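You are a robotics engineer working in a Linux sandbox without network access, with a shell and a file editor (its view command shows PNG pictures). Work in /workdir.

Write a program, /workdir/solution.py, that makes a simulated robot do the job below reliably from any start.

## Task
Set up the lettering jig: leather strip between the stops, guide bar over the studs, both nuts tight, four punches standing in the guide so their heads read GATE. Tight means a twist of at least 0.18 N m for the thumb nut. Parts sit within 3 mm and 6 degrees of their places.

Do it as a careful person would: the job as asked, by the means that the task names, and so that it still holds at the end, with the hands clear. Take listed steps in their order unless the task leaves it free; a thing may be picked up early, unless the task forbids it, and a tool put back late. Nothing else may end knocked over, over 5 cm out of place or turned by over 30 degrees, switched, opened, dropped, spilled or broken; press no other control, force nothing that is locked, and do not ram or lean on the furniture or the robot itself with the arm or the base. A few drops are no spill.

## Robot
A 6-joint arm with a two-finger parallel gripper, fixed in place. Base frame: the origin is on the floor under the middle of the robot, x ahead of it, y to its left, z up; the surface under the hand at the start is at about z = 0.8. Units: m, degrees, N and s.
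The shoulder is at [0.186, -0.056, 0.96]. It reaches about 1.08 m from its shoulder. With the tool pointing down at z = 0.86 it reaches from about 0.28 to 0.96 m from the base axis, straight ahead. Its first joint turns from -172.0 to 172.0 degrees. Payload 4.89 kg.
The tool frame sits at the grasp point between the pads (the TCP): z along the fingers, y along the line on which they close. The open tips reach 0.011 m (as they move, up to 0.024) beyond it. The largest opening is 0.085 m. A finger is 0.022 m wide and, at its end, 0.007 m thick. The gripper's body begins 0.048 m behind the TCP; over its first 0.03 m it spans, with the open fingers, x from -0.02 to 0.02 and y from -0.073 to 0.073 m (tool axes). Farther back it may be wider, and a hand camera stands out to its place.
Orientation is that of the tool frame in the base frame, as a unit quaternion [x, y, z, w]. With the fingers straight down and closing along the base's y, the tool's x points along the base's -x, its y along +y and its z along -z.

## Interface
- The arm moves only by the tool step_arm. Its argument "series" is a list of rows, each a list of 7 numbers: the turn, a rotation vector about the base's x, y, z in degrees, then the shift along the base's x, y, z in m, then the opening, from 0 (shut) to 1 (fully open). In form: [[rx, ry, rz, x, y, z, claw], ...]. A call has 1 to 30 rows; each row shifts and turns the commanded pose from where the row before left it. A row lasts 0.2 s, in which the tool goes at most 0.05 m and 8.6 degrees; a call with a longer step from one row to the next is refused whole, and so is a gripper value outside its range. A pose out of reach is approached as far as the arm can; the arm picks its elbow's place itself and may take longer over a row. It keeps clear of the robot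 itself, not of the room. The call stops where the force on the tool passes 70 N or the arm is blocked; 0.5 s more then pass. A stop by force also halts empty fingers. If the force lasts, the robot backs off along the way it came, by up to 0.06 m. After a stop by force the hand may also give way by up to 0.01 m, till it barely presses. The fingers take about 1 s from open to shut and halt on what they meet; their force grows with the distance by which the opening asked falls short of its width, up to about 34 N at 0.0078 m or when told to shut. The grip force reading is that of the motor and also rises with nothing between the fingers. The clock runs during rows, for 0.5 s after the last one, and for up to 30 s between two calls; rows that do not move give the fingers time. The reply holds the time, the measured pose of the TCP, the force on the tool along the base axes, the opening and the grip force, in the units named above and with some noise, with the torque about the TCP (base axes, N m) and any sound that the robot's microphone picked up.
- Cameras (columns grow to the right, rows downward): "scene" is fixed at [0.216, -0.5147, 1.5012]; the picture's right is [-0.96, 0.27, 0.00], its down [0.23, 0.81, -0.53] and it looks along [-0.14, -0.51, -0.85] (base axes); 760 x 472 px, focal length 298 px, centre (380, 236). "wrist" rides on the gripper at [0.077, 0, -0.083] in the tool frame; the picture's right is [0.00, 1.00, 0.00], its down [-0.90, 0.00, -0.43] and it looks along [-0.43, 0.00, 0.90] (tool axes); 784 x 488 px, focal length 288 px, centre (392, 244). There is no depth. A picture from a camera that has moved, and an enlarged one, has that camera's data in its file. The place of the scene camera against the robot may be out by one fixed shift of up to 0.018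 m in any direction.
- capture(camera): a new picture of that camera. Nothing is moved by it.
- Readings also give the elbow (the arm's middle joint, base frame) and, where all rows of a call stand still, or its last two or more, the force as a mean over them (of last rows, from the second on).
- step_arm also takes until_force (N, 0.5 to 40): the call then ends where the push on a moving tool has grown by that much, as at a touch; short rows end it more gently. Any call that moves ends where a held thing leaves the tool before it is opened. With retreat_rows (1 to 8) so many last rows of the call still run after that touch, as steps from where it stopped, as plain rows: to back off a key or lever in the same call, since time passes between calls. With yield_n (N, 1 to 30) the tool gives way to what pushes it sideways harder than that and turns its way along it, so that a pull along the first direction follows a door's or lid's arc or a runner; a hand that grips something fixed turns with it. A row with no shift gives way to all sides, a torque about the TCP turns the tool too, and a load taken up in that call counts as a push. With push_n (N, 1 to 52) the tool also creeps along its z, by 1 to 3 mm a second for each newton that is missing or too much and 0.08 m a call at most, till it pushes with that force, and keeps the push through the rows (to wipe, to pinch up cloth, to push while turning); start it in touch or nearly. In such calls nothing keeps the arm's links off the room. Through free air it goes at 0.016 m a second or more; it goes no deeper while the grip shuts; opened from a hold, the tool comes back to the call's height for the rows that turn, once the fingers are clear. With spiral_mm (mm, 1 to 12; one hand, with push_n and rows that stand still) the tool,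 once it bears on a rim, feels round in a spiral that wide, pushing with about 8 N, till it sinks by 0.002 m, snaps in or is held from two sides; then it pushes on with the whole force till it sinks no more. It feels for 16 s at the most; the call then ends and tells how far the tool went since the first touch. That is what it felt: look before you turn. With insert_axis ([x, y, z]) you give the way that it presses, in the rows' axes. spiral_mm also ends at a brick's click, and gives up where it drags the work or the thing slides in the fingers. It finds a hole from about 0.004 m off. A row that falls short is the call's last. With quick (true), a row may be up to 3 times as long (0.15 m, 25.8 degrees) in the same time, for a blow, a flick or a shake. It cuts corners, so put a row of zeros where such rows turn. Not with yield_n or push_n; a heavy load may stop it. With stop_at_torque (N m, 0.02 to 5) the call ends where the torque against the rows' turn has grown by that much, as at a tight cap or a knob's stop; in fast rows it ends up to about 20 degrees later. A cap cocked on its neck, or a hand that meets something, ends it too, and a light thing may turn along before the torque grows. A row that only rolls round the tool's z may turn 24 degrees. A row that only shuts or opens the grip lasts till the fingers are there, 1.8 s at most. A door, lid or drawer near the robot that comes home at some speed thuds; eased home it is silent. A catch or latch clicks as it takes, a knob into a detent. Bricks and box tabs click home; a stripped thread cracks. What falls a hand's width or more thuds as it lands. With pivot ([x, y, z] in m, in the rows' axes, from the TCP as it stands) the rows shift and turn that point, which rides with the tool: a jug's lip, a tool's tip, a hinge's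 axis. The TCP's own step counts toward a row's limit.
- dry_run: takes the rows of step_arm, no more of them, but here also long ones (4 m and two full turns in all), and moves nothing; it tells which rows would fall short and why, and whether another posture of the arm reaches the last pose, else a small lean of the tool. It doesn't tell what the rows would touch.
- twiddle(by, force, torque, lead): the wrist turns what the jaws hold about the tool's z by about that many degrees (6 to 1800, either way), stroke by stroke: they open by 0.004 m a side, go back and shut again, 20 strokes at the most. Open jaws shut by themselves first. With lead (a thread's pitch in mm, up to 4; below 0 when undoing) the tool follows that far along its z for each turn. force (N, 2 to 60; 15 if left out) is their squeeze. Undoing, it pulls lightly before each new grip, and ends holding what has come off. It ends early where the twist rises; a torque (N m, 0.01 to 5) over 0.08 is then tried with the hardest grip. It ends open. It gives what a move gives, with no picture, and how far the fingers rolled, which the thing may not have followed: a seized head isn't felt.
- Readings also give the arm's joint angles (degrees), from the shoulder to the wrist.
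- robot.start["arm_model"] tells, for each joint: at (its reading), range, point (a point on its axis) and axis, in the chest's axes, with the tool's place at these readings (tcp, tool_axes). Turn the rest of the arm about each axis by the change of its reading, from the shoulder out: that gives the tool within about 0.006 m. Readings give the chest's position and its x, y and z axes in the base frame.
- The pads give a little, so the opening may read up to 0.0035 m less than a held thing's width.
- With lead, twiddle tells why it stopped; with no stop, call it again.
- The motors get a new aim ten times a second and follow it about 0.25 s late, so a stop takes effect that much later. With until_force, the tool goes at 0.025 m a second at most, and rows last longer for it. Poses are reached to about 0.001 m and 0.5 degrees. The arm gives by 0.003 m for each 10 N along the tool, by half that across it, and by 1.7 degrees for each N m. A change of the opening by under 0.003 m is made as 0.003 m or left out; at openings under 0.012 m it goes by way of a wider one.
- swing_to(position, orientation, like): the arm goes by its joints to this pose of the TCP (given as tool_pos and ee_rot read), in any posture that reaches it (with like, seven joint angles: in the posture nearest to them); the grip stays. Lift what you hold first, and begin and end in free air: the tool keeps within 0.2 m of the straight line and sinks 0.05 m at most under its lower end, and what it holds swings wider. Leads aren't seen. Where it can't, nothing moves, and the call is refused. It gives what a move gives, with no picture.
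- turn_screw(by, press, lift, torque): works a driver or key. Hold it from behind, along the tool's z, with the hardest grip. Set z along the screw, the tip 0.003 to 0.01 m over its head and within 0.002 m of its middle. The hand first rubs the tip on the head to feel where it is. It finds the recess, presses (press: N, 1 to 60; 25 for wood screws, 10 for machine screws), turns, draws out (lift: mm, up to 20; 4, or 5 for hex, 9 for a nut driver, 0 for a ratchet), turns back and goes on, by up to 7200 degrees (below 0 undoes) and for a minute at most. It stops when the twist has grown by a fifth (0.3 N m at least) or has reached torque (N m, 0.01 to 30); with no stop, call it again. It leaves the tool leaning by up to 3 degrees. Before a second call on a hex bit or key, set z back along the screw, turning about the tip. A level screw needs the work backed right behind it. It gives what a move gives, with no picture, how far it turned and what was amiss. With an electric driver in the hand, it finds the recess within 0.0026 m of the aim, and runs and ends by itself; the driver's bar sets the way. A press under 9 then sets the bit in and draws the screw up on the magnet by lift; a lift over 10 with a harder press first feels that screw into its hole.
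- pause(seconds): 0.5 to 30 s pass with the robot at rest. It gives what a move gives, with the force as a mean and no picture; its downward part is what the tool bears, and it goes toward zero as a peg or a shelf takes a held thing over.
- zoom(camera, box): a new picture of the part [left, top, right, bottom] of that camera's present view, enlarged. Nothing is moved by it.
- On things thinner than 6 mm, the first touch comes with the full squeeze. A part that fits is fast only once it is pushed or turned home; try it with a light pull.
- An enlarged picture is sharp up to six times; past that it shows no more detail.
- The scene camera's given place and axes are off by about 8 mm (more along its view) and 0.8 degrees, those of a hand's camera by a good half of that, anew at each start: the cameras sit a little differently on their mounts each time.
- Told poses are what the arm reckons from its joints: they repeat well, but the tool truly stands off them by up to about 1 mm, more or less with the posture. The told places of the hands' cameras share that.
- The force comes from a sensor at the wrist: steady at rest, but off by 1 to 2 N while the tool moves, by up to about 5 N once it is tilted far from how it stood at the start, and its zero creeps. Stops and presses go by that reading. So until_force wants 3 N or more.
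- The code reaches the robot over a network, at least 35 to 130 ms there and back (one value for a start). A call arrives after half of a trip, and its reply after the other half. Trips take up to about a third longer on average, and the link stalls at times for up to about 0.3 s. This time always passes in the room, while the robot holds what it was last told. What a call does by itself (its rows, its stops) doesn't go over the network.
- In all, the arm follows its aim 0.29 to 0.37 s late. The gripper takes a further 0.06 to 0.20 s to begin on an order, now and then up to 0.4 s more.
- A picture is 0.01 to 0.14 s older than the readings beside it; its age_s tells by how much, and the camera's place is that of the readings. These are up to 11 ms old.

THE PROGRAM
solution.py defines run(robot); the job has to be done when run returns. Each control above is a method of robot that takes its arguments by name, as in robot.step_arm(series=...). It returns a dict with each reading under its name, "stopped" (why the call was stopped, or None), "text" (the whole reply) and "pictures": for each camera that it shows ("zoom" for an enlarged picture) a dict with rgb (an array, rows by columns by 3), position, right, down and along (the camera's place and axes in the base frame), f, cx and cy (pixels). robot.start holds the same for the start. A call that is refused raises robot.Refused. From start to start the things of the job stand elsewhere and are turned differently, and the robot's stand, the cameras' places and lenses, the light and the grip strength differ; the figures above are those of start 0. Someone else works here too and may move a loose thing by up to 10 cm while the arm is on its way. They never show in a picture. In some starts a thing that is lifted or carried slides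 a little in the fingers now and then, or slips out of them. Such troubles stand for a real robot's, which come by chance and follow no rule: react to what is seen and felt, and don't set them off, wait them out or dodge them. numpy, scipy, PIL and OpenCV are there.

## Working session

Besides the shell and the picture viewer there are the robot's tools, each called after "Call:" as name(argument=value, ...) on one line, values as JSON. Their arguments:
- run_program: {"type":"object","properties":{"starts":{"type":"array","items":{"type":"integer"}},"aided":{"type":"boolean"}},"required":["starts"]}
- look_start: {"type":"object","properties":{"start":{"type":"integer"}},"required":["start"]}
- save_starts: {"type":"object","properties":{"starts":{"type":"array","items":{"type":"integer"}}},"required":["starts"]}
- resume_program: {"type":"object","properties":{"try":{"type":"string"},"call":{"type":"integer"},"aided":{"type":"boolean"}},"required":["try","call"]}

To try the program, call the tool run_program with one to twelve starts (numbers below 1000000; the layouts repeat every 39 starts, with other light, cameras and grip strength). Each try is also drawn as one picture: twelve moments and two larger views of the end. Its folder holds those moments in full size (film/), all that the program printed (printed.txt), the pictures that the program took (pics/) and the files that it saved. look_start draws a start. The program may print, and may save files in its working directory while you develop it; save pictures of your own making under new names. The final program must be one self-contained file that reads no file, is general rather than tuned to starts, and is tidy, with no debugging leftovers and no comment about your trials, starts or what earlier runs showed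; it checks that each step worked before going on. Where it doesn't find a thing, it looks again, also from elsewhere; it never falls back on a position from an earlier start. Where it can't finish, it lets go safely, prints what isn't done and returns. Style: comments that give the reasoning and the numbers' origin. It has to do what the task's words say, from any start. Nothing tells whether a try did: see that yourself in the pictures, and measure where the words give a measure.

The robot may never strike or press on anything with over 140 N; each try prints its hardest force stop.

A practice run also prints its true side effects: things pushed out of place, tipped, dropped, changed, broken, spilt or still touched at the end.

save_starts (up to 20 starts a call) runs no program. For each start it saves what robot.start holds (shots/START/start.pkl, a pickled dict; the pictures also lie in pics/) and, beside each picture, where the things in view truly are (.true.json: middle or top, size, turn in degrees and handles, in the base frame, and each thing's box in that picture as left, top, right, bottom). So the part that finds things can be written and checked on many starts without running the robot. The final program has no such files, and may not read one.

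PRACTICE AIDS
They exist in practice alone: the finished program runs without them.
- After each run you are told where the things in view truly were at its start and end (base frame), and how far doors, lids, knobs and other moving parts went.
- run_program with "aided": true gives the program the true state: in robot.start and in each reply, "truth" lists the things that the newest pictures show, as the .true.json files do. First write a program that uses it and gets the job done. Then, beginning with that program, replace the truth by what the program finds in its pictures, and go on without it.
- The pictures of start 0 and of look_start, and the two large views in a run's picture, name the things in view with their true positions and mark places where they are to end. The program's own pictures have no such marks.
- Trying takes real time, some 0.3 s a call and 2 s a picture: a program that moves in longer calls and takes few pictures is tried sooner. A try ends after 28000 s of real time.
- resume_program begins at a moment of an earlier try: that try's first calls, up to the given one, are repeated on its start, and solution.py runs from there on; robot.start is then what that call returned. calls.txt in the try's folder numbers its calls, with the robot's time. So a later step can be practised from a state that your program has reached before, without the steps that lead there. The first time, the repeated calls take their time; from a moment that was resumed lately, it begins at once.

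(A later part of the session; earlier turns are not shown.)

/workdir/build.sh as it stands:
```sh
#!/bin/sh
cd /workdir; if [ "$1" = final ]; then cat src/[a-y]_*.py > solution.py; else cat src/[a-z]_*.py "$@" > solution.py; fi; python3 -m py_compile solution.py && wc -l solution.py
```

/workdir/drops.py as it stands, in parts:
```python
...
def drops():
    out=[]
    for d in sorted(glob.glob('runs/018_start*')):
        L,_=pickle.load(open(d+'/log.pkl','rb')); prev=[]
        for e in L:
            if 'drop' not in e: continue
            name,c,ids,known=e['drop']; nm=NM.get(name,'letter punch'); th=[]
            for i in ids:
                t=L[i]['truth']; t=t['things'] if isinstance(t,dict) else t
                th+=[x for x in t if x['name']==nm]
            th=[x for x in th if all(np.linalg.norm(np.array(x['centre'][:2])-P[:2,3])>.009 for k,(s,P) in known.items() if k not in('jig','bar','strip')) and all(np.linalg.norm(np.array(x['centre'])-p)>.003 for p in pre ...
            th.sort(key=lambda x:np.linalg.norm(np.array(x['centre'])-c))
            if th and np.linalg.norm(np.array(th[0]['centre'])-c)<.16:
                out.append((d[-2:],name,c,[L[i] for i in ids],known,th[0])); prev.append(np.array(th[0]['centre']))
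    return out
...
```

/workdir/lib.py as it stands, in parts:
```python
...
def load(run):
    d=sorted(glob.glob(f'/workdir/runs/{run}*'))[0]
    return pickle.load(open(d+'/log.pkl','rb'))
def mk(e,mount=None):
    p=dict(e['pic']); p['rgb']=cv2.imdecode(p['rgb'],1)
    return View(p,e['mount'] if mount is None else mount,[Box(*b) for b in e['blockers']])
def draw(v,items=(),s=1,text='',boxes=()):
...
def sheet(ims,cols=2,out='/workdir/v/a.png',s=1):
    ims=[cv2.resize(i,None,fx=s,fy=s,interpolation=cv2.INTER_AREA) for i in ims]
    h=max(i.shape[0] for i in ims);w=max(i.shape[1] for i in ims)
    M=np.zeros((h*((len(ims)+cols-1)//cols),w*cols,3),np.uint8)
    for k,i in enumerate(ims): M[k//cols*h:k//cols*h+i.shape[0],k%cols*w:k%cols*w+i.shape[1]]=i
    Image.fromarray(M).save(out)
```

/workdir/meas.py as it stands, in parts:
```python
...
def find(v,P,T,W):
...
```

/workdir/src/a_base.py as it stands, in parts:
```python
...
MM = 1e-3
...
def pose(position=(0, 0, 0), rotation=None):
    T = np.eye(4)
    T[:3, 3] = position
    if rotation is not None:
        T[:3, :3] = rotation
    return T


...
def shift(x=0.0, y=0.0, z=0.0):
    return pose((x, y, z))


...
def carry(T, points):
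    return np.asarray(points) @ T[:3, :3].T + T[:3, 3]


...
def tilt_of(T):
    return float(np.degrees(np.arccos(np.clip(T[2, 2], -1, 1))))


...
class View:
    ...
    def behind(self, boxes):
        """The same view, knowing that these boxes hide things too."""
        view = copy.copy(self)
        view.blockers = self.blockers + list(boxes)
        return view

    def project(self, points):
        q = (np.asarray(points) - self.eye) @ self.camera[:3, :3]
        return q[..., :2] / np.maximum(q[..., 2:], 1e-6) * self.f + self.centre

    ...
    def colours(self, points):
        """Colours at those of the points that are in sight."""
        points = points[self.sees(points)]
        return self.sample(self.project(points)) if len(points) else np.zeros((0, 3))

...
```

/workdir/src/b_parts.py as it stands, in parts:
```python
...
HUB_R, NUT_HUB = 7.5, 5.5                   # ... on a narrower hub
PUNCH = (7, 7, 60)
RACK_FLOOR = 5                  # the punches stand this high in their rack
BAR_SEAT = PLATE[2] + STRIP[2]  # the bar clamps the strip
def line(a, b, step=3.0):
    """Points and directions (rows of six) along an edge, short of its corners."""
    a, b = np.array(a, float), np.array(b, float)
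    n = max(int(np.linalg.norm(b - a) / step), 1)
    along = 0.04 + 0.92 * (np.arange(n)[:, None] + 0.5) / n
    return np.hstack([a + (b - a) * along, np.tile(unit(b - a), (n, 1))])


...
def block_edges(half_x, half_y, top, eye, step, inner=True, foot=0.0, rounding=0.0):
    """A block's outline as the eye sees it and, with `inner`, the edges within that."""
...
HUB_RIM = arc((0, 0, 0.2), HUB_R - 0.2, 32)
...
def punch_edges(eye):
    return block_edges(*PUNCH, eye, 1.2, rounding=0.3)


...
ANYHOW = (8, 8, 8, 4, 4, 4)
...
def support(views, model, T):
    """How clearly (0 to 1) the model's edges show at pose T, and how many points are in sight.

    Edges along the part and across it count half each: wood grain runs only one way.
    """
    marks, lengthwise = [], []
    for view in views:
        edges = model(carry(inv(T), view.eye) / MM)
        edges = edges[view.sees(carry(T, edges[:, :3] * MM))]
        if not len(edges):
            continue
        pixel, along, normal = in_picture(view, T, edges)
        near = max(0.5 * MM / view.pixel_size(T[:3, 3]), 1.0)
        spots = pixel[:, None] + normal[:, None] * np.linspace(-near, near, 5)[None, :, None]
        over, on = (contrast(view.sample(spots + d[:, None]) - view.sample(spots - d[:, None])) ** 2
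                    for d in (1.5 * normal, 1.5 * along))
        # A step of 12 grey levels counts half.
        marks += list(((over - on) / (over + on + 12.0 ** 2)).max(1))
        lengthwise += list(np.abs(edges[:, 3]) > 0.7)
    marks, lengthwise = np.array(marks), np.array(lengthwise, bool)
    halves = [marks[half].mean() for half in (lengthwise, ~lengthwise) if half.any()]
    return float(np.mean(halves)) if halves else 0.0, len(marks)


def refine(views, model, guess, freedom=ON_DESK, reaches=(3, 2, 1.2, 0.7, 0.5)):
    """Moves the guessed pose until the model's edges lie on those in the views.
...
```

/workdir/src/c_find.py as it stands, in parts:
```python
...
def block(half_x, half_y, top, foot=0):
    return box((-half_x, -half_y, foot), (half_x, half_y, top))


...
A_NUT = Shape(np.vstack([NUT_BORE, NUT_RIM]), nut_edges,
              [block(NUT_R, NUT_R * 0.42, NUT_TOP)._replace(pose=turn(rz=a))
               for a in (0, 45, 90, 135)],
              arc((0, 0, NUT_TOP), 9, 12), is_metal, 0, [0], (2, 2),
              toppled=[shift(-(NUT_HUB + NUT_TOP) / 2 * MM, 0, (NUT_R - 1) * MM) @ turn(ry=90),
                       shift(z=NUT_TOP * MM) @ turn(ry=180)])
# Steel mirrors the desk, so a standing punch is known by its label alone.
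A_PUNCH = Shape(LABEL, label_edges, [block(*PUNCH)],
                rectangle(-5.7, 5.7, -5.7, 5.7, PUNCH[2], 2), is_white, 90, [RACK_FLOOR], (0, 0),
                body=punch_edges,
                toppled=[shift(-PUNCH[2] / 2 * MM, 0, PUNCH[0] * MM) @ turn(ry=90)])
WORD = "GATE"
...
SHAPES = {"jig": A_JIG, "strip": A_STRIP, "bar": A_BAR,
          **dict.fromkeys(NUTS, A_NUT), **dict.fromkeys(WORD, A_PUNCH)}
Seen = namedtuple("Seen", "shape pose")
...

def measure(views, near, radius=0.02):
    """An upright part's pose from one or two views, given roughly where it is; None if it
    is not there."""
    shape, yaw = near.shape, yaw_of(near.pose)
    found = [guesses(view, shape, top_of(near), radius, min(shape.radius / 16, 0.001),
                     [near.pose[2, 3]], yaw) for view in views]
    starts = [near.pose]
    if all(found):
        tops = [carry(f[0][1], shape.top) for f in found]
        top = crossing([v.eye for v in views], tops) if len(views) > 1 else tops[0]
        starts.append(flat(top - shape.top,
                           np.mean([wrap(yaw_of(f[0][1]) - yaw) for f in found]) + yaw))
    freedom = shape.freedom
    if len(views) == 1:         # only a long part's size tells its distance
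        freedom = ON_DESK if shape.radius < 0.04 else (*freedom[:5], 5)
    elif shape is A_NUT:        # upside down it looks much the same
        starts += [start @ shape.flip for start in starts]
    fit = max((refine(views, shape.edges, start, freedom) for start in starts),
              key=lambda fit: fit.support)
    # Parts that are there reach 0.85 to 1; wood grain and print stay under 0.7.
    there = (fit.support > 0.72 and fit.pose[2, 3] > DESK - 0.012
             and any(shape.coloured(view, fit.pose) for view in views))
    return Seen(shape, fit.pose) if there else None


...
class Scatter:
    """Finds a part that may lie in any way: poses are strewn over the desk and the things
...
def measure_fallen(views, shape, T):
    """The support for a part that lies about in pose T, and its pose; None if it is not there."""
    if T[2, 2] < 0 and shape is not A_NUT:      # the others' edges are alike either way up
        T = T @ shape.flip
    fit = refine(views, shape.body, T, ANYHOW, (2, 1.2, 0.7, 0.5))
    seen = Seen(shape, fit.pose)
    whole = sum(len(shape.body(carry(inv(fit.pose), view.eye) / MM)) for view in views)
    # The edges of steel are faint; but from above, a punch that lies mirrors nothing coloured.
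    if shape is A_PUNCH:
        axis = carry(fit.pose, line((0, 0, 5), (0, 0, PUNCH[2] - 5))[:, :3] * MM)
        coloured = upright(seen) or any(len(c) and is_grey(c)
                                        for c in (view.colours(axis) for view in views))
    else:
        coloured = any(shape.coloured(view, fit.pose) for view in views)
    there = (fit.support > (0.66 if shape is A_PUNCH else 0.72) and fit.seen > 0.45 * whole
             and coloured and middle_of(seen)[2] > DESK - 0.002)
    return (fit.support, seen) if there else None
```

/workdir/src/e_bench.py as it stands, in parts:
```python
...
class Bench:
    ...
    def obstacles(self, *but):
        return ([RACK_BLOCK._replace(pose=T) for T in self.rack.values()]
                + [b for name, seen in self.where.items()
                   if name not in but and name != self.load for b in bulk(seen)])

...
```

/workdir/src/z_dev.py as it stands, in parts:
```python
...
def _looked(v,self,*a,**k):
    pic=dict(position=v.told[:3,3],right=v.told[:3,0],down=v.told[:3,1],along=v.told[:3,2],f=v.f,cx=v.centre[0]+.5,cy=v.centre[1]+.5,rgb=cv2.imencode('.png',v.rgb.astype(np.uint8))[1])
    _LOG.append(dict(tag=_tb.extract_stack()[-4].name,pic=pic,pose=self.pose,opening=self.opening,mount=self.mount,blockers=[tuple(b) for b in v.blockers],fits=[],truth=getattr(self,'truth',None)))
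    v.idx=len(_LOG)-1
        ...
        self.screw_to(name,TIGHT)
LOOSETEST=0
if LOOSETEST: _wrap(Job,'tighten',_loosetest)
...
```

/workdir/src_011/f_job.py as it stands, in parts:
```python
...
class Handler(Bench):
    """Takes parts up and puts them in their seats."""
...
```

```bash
            postures = [posture(grasp.tool), posture(shift(z=0.02) @ grasp.tool)]
            if cost > best[0] or tilt_of(grasp.tool) < 135 or not all(map(is_easy, postures)):
                continue
            if seat is not None and grasp.working:
                postures.append(posture(shift(z=0.03) @ seat @ inv(grasp.part) @ grasp.tool))
                grasp = grasp._replace(working=is_easy(postures[-1]))
            if grasp.opening not in hands:
                hands[grasp.opening] = np.vstack([filled(finger_boxes(grasp.opening), 0.005),
                                                  filled(HOUSING, 0.015)])
            crowded = (3 - clearance(carry(grasp.tool, hands[grasp.opening]), near) / MM).clip(0)
            wrist = max(abs(p.last) for p in postures)
            cost += (3 * crowded.max() + 0.1 * crowded.sum() + 12 * (not grasp.working)
                     + 0.02 * wrist + 0.1 * max(wrist - 90, 0))
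            if cost < best[0]:
                best = cost, grasp
        if best[1] is None:
            raise Trouble(f"the {name} is out of reach")
        return best[1]

    def reach_down(self, tool, opening):
        hand = self.hand
        self.travel(tool)
        hand.set_opening(opening)
        if not hand.sink(tool):
            for tip in finger_boxes(opening)[::3]:
                self.bumps.append(Box(shift(z=-0.01) @ hand.pose, np.array(
                    [*tip.lo[:2], tip.hi[2] - 0.01]), tip.hi))
            raise Trouble("the fingers met something on the way down")

    def take(self, name, grasp):
        hand = self.hand
        self.fresh -= {name, "jig"}
        self.reach_down(grasp.tool, grasp.opening)
        # Asking for 8 mm less than the width gives the full squeeze.
        hand.set_opening(grasp.width - 0.009 if grasp.width > 0.021 else 0)
        if abs(hand.opening - grasp.width) > 0.004:
            width = hand.opening
            hand.set_opening(grasp.opening)
            raise Trouble(f"the fingers closed to {width / MM:.0f} mm")
        # The pads draw the part to their middle and turn it square to them.
        x, _, z = carry(inv(hand.pose), grasp.tool[:3, 3])
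        self.load, self.width = name, grasp.width
        self.held = shift(x, 0, z) @ inv(grasp.tool) @ grasp.part
        self.taken.add(name)

    def let_go(self):
        hand = self.hand
        self.where[self.load], self.load = self.carried(hand.pose), None
        hand.set_opening(self.width + 0.009)
        self.rise()

    def check_load(self):
        """Measures the load again, as it may have slid; gives the picture. The pads leave
        it free only to shift along them and to turn about the line between them."""
        hand = self.hand
        if hand.opening < self.width - 0.006:
            raise Slip("it slipped out of the fingers")
        seen = self.carried(hand.pose)
        view = hand.look(corners(bulk(seen), 0.025))
        views, freedom = [view.behind(self.obstacles(*SHAPES))], (0.5, 3, 0.5, 3, 0.5, 1.5)
        best = refine(views, seen.shape.body, seen.pose, freedom)
        if best.support < 0.8:
            pads = carry(hand.pose, [0, 0, tip_reach(hand.opening) - 0.008])
            for swing, x, z in itertools.product((0, -6, 6, -14, 14), (0, -5, 5), (0, 4, 9)):
                slid = about(pads, turn(*(swing * hand.pose[:3, 1]))) @ seen.pose
                slid = pose(hand.pose[:3, :3] @ [x * MM, 0, z * MM]) @ slid
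                fit = refine(views, seen.shape.body, slid, freedom)
                if fit.support > best.support + 0.03:
                    best = fit
        if best.support > 0.6:
            self.held = inv(hand.pose) @ best.pose
        return view

    # -- setting parts down and standing them up

    def set_down(self, seat):
        """Puts the load on the desk, in this pose."""
        self.ferry(seat @ inv(self.held))
        self.check_load()
        goal = seat @ inv(self.held)
        self.hand.move(shift(z=0.018) @ goal, 0.01)
        self.hand.sink(shift(z=-0.003) @ goal, 0.005)
        self.let_go()

    def park(self):
        """Puts the load down in the open, resting as it now hangs. Its x goes at right
        angles to the arm: leaning that way, the wrist stays well over the desk."""
        hand, spot = self.hand, self.open_place()
        seen = self.carried(hand.pose)
        rest, frames = stances(seen)
        self.held = self.held @ turn(rz=frames[0][1])
        seats = [flat(spot, yaw_for(spot) + turned) @ seen.shape.rests[rest]
                 for turned in range(90, 450, 180 if rest == 1 else 15)]
        last = posture(hand.pose).last
        self.set_down(min(seats, key=lambda seat: abs(posture(seat @ inv(self.held)).last - last / 2)))

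    def find_head(self, letter):
        """Looks at both ends of a lying punch; its head is the one with the white label."""
        T, ends = self.where[letter].pose, []
        for end in (T, T @ A_PUNCH.flip):
            head, out = carry(end, A_PUNCH.top), bearing(end[:3, 2])
            self.travel(self.hand.viewpoint(head + 0.085 * heading(out), out, 0.2))
            view = self.hand.look(head + corners([block(12, 12, 12, -12)]))
            if read_letter(view, end)[0]:
                ends.append((np.median(view.colours(carry(end, A_PUNCH.face))), len(ends), end))
        if not ends:
            raise Trouble("neither end bears a letter")
        self.where[letter] = Seen(A_PUNCH, max(ends)[2])

    def tumble(self, name):
        """Turns a toppled part that lies in the open a quarter turn towards upright."""
        shape = SHAPES[name]
        if shape is A_PUNCH:
            self.find_head(name)
        rest, frames = stances(self.where[name])
        spot = np.array([*frames[0][0][:2, 3], DESK])
        frame = flat(spot, yaw_of(frames[0][0]) if rest == 1 else yaw_for(spot, 90))
        grip = GRIPS[shape][rest][0]._replace(tips=1)
        self.take(name, Grasp(tool_on(frame, grip, TUMBLE_OFFSETS[shape, rest], TUMBLE_LEAN),
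                              (grip.width + 12) * MM, grip.width * MM,
                              frame @ shape.rests[rest], False))
        self.set_down(frame @ shape.rests[rest - 1])

    def fetch(self, name, seat=None):
        """Gets a part into the fingers in a working grasp. One that is toppled, or hemmed
        in, is first moved into the open and stood upright."""
        for _ in range(4):
            self.locate(name)
            grasp = self.choose_grasp(name, seat)
            self.take(name, grasp)
            if grasp.working:
                return
            self.park()
            for _ in range(stances(self.where[name])[0]):
                put, found = self.where[name].pose, self.locate(name).pose
                if apart(put, found) > 0.07 or abs(put[:3, 2] @ found[:3, 2]) < 0.96:
                    break
                self.tumble(name)
        raise Trouble(f"the {name} does not stay upright")

    # -- seating parts

    def tool_for(self, seat):
        """The tool pose that has the load in this seat."""
        shape = SHAPES[self.load]
        if shape is not A_PUNCH:
            turned = yaw_for(seat[:3, 3]) + yaw_of(turn(rx=180) @ self.held)
            seat = aligned(seat, turned, shape.period)
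        return seat @ inv(self.held)

    def gap(self, seat):
        return (self.hand.pose @ self.held)[2, 3] - seat[2, 3]

    def insert(self, base, place, entry):
        """Lowers the load to `place` in the base's frame and lets go; the last `entry` of
        the way is guided by stops, studs or a socket."""
        hand = self.hand
        for _ in range(3):
            seat = self.where[base].pose @ place
            self.ferry(self.tool_for(seat))
            if hand.feel(shift(z=entry + 0.005) @ self.tool_for(seat)):
                hand.move(shift(z=0.008) @ hand.aim)
            # Load and base in one close picture: the camera's errors cancel.
            view = self.check_load()
            view = view.behind(self.obstacles(base) + bulk(self.carried(hand.pose)))
            shape, T = self.where[base]
            fit = refine([view], shape.edges, T, (0, 0, 0.2, 0.5, 0.5, 0), (1.2, 0.7, 0.5))
            if fit.support < 0.4:       # little of it shows past the load
                raise Trouble(f"the {base} is no longer where it was")
            self.where[base] = Seen(shape, fit.pose)
            seat = fit.pose @ place
            goal = self.tool_for(seat)
            if not hand.feel(shift(z=entry + 0.003) @ goal):
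                hand.settle(hand.aim)
                if self.lower(goal, seat, entry):
                    self.let_go()
                    return
        raise Trouble("it does not go into its place")

    def lower(self, goal, seat, entry):
        """Gives whether the load went home. One that only rubs goes on under a firmer push.
        Where it bears on a rim, or on the shoulder under a stud's thread, the hand feels
        round for the way in."""
        hand = self.hand
        hand.feel(shift(z=-0.003) @ goal, 5, 0.002)
        if self.gap(seat) > 0.004:
            hand.feel(shift(z=-0.003 - self.gap(seat)) @ hand.aim, 10, 0.002)
        if self.gap(seat) > 0.004 and entry > 0.008:
            hand.step([np.zeros(6)] * 5, push_n=8, spiral_mm=2.5, insert_axis=[0, 0, -1])
        return self.gap(seat) < 0.004
EOF
python3 - <<'EOF'
def sub(p,pairs):
    s=open(p).read()
    for a,b in pairs:
        assert s.count(a)==1,(p,a,s.count(a))
        s=s.replace(a,b)
    open(p,'w').write(s)
sub('/workdir/src/d_hand.py',[('''def yaw_for(point''','''def is_easy(p):
    return abs(p.last) < 165 and p.spare > SPARE_REACH


def yaw_for(point'''),
('''def hand_boxes(opening):
    """The same with the gripper's body and the camera's housing."""
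    return finger_boxes(opening) + [box((-38, -65, -48), (38, 65, -100)),
                                    box((52, -25, -68), (104, 25, -120))]
''','''# The gripper's body and the camera.
HOUSING = [box((-38, -65, -48), (38, 65, -100)), box((52, -25, -68), (104, 25, -120))]


def hand_boxes(opening):
    return finger_boxes(opening) + HOUSING
''')])
p='/workdir/src/g_job.py'
s=open(p).read()
s=s.replace('UPRIGHT_NUT','A_NUT')
a=s.index('    def put_back(self)')
s=s[:a]+'''    # -- the whole

    def recover(self, slipped):
        """Empties the hand. Whatever went wrong may have moved anything."""
        hand = self.hand
        self.fresh.clear()
        if self.load and not slipped:
            try:
                self.park()
            except Slip:
                pass
        if self.load:           # it fell somewhere under the hand
            self.lost[self.load] = middle_of(self.carried(hand.pose))
            del self.where[self.load]
            self.load = None
            hand.set_opening(self.width + 0.009)
        self.rise()

    def do(self):
        self.find_bar(self.hand.robot.start["pictures"])
        self.calibrate()
        self.survey()
        troubles = 0
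        for _ in range(40):     # a smooth job takes 11 steps
            try:
                self.step, name = self.next_step()
                if self.step is None:
                    self.rise()
                    return
                self.step(name)
            except Trouble as trouble:
                troubles += 1
                if troubles > 9:
                    raise
                print(f"trying again: {trouble}")
                self.recover(isinstance(trouble, Slip))
        raise Trouble("the parts do not stay in their places")


def run(robot):
    job = Job(robot)
    try:
        job.do()
    except (Trouble, robot.Refused) as trouble:
        print("not done:", trouble)
'''
open(p,'w').write(s)
sub(p,[('''        if name not in self.where:
            self.locate(name)
        for look in''','''        for look in'''),
("bulk(self.locate(\"jig\"))[:1]) > 0.03","bulk(self.locate(\"jig\"))[:1]).min() > 0.03"),
('''still need."""
''','''still need."""
        for name in SHAPES:
            if name not in self.where:
                self.locate(name)
'''),
('''        for letter in WORD:
            if not self.punch_stands(letter):
                return self.stand_punch, letter
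        return None
''','''        # A punch that has strayed onto the jig goes first: it may be in another's way.
        for letter in sorted(WORD, key=self.by_the_jig, reverse=True):
            if not self.punch_stands(letter):
                return self.stand_punch, letter
        return None, None
'''),
('''        self.pick(name)
        self.insert("jig", shift(z=PLATE[2] * MM), (STOP_TOP - PLATE[2]) * MM)
        self.let_go()
''','''        self.locate("jig")
        self.fetch(name)
        self.insert("jig", shift(z=PLATE[2] * MM), (STOP_TOP - PLATE[2]) * MM)
'''),
('''        self.pick(name)
        self.insert("jig", shift(z=BAR_SEAT * MM), (STUD_TOP - BAR_SEAT) * MM)
        self.let_go()
''','''        self.locate("jig")
        self.fetch(name)
        self.insert("jig", shift(z=BAR_SEAT * MM), (STUD_TOP - BAR_SEAT) * MM)
'''),
('''        self.pick(name)
        self.put_back()
        self.let_go()
''','''        self.take(name, self.choose_grasp(name))
        self.park()
'''),
('''        self.pick(name)
        self.insert("jig", shift(STUDS[name] * MM, 0, THREAD_START * MM),
                    (STUD_TOP - THREAD_START) * MM)
        self.let_go()
''','''        self.locate("jig")
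        self.fetch(name)
        self.insert("jig", shift(STUDS[name] * MM, 0, THREAD_START * MM),
                    (STUD_TOP - THREAD_START) * MM)
'''),
("self.hand, GRIPS[A_NUT]","self.hand, GRIPS[A_NUT][0][0]"),
('''            self.travel(tool)
            hand.set_opening((grip.width + 12) * MM)
            if hand.feel(tool) and hand.pose[2, 3] > tool[2, 3] + 0.002:
                raise Trouble("the fingers met something on the way down")
''','''            self.reach_down(tool, (grip.width + 12) * MM)
'''),
('''        self.pick(letter, bar @ place)
        self.insert("bar", place, BAR[2] * MM)
        self.let_go()
''','''        self.fetch(letter, bar @ place)
        self.insert("bar", place, BAR[2] * MM)
'''),
("if off.aside < 3 and off.up","if off.aside < 3 and off.tilted < 10 and off.up"),
("off.up < 2.5 and off.turned < 6","off.up < 2.5 and off.turned < 6 and off.tilted < 6"),
("        self.tight = False\n","        self.tight = False\n        self.step = None        # the step in hand\n"),
])
sub('/workdir/src/z_dev.py',[
("_wrap(Handler,'check_load',lambda r,s,v:_d(","_wrap(Handler,'check_load',lambda v,s:_d("),
("_wrap(Handler,'take',lambda r,s,n,t,o:_d('  took',n,pv(turn(rx=180)@s.held),'w%.1f'%(s.hand.opening*1e3),np.array(posture(t))*[1,1,1e3],'o%.0f'%(o*1e3)))",
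 "_wrap(Handler,'take',lambda r,s,n,g:_d('  took',n,pv(turn(rx=180)@s.held),'w%.1f'%(s.hand.opening*1e3),np.array(posture(g.tool))*[1,1,1e3],'o%.0f'%(g.opening*1e3),'' if g.working else 'AUX'))\n"
 "_wrap(globals(),'measure_fallen',lambda r,v,s,T:(r or _tb.extract_stack()[-3].name=='inspect') and _d('  fallen',[x.idx for x in v],_sn(s),'OK' if r else 'NO',ps(_last[0].pose),'s%.2f'%_last[0].support,_last[0].seen),_m0)\n"
 "for _n in ('park','tumble','set_down','let_go'): _wrap(Handler,_n,None,lambda s,*a,_n=_n:_d(' >',_n,*[ps(x) if isinstance(x,np.ndarray) else x for x in a],ps(s.carried(s.hand.pose).pose) if s.load else ''))"),
("_d('==',*((r[0].__name__,r[1]) if r else ('DONE',)))","_d('==',*((r[0].__name__,r[1]) if r[0] else ('DONE',)))"),
("_wrap(Job,'recover',None,lambda s:","_wrap(Job,'recover',None,lambda s,*a:"),
("_wrap(Bench,'search',None,lambda s,n:_d(' search',n))","_wrap(Bench,'sightings',None,lambda s,n:_d(' search',n))\n_wrap(Bench,'rummage',None,lambda s,n,p:_d(' rummage',n,p))"),
("GRIPS[UPRIGHT_NUT]","GRIPS[A_NUT][0][0]"),
])
EOF
./build.sh && cat > t35.py <<'EOF'
from lib import *
import time,sys
print(PLAN.shape,PLAN[350,351],cells_of(PLAN[100,200]))
D=pickle.load(open('v/drops.pkl','rb')); prev={}; racks={}
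for k,(d,name,c,es,known,t) in enumerate(D):
    t0=time.time(); shape=SHAPES[name]
    b=Handler.__new__(Handler); b.load=None; b.bumps=[]
    b.rack=racks.setdefault(d,{l:known[l][1] for l in WORD if l in known})
    b.where={n:Seen(SHAPES[n],P) for n,(s,P) in known.items()}; b.where.update(prev.setdefault(d,{}))
    views=[mk(e).behind(b.obstacles()) for e in es]
    tw=[x for s in b.twins(name) for x in bulk(s)]
    fits=sorted(filter(None,[measure_fallen(views,shape,T) for T in Scatter(views,shape).find(c,0.1,b.obstacles(),tw)]),key=lambda f:-f[0])
    if not fits: print(k,name,'NONE'); continue
    s,seen=fits[0]; err=np.linalg.norm(middle_of(seen)-t['centre'])*1e3; other=[f[0] for f in fits if np.linalg.norm(middle_of(f[1])-t['centre'])>.008]
    prev[d][name]=b.where[name]=seen; t1=time.time()
    g=b.choose_grasp(name); pts=carry(g.tool,filled(finger_boxes(g.opening)))
    print(k,name[:3],t['tilt'],'%.0f err %.1f s %.2f'%(tilt_of(seen.pose),err,s),'o%.2f'%other[0] if other else '','| w%.0f o%.0f lean %.0f clr %.1f'%(g.width*1e3,g.opening*1e3,180-tilt_of(g.tool),clearance(pts,b.obstacles(name)).min()*1e3),'W' if g.working else '','%.0f+%.1fs'%(t1-t0,time.time()-t1),flush=True)
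EOF
timeout 570 python3 t35.py
```

```text
1960 solution.py
(701, 701, 3) [0.  0.  0.8] (array(100), array(200))
0 str 0 1 err 1.3 s 0.81  | w31 o43 lean 0 clr 38.1 W 5+0.0s
1 bar 0 1 err 0.8 s 0.96  | w30 o42 lean 0 clr 26.7 W 6+0.0s
2 fir 0 2 err 1.2 s 0.92  | w27 o39 lean 0 clr 56.1 W 5+0.2s
3 sec 0 1 err 1.2 s 0.92  | w27 o39 lean 0 clr 13.6 W 5+0.2s
4 G 90 89 err 1.7 s 0.79  | w14 o26 lean 0 clr 6.7  6+1.9s
5 A 118 61 err 1.9 s 0.80  | w14 o26 lean 29 clr 8.3  6+1.3s
6 T NONE
7 E 90 89 err 0.8 s 0.77  | w14 o26 lean 0 clr 7.3  6+1.9s
8 str 12 13 err 1.5 s 0.92  | w31 o43 lean 13 clr 27.4 W 5+0.0s
9 bar 4 3 err 1.2 s 0.97  | w30 o42 lean 3 clr 4.9 W 6+0.0s
10 fir 90 90 err 1.4 s 0.84  | w27 o39 lean 0 clr 9.5  5+0.2s
11 sec 180 177 err 1.5 s 0.86  | w27 o39 lean 3 clr 11.7  4+3.1s
12 A 90 90 err 1.3 s 0.76  | w14 o26 lean 0 clr 4.5  6+2.5s
13 T 72 71 err 1.4 s 0.73 o0.70 | w14 o26 lean 16 clr 2.9  4+2.3s
14 E 0 1 err 1.2 s 0.74  | w14 o26 lean 0 clr 10.0 W 5+0.1s
15 str 10 11 err 0.7 s 0.93  | w31 o43 lean 11 clr 7.2 W 5+0.0s
16 bar 0 0 err 0.5 s 0.97  | w30 o42 lean 0 clr 39.5 W 6+0.0s
17 fir 90 90 err 0.4 s 0.81  | w27 o39 lean 0 clr 8.8  4+0.4s
18 sec 180 178 err 0.6 s 0.82  | w27 o39 lean 0 clr 4.6  4+2.0s
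19 A 90 88 err 0.8 s 0.71  | w14 o26 lean 0 clr 20.0  6+2.4s
20 E 0 2 err 47.9 s 0.73 o0.73 | w14 o26 lean 0 clr 55.5 W 5+0.0s
21 str 0 1 err 1.2 s 0.86  | w31 o43 lean 0 clr 17.7 W 4+0.0s
22 bar 0 0 err 1.7 s 0.98  | w30 o42 lean 0 clr 41.8 W 4+0.0s
23 fir 0 1 err 1.8 s 0.93  | w27 o39 lean 0 clr 4.5 W 4+0.3s
24 sec 0 0 err 1.9 s 0.92  | w27 o39 lean 0 clr 5.0 W 4+0.2s
25 G 0 0 err 2.0 s 0.84  | w14 o26 lean 0 clr 30.2 W 6+0.1s
26 A 113 67 err 0.5 s 0.82  | w14 o26 lean 31 clr 3.0  6+1.5s
27 T 90 89 err 1.3 s 0.74 o0.68 | w14 o26 lean 0 clr 3.7  5+2.3s
28 E 0 0 err 1.3 s 0.82  | w14 o26 lean 0 clr 5.0 W 4+0.1s
29 str 0 8 err 1.3 s 0.89  | w31 o43 lean 8 clr 6.5 W 4+0.1s
30 bar 180 0 err 0.8 s 0.98  | w30 o42 lean 0 clr 3.2 W 4+0.0s
31 fir 0 1 err 0.7 s 0.93  | w27 o39 lean 0 clr 8.5 W 3+0.1s
32 sec 170 11 err 5.0 s 0.84  | w27 o39 lean 11 clr 3.3 W 3+0.2s
33 G 0 0 err 0.8 s 0.90 o0.72 | w14 o26 lean 0 clr 18.3 W 5+0.1s
34 A 15 15 err 1.3 s 0.90 o0.68 | w14 o26 lean 15 clr 5.3 W 5+0.1s
35 T 90 85 err 2.4 s 0.77 o0.75 | w60 o72 lean 12 clr -1.1  5+2.1s
36 E 15 15 err 0.6 s 0.75  | w14 o26 lean 5 clr 6.0 W 5+0.1s
37 fir 0 2 err 1.3 s 0.91  | w27 o39 lean 0 clr 128.1 W 4+0.2s
38 sec 0 1 err 1.4 s 0.92  | w27 o39 lean 0 clr 6.6 W 3+0.2s
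39 G 90 90 err 1.1 s 0.70  | w14 o26 lean 0 clr 13.3  4+1.0s
40 A 0 0 err 2.1 s 0.83  | w14 o26 lean 0 clr 19.1 W 4+0.0s
41 T 90 87 err 2.2 s 0.81  | w14 o26 lean 6 clr 3.2  4+1.8s
42 E 0 0 err 1.3 s 0.76  | w14 o26 lean 0 clr 10.3  4+0.6s
43 str 12 13 err 1.3 s 0.86  | w31 o43 lean 13 clr 8.7 W 4+0.0s
44 bar 0 1 err 0.5 s 0.97  | w30 o42 lean 0 clr 6.5 W 6+0.0s
45 fir 0 1 err 1.6 s 0.90  | w27 o39 lean 0 clr 31.0 W 4+0.1s
```

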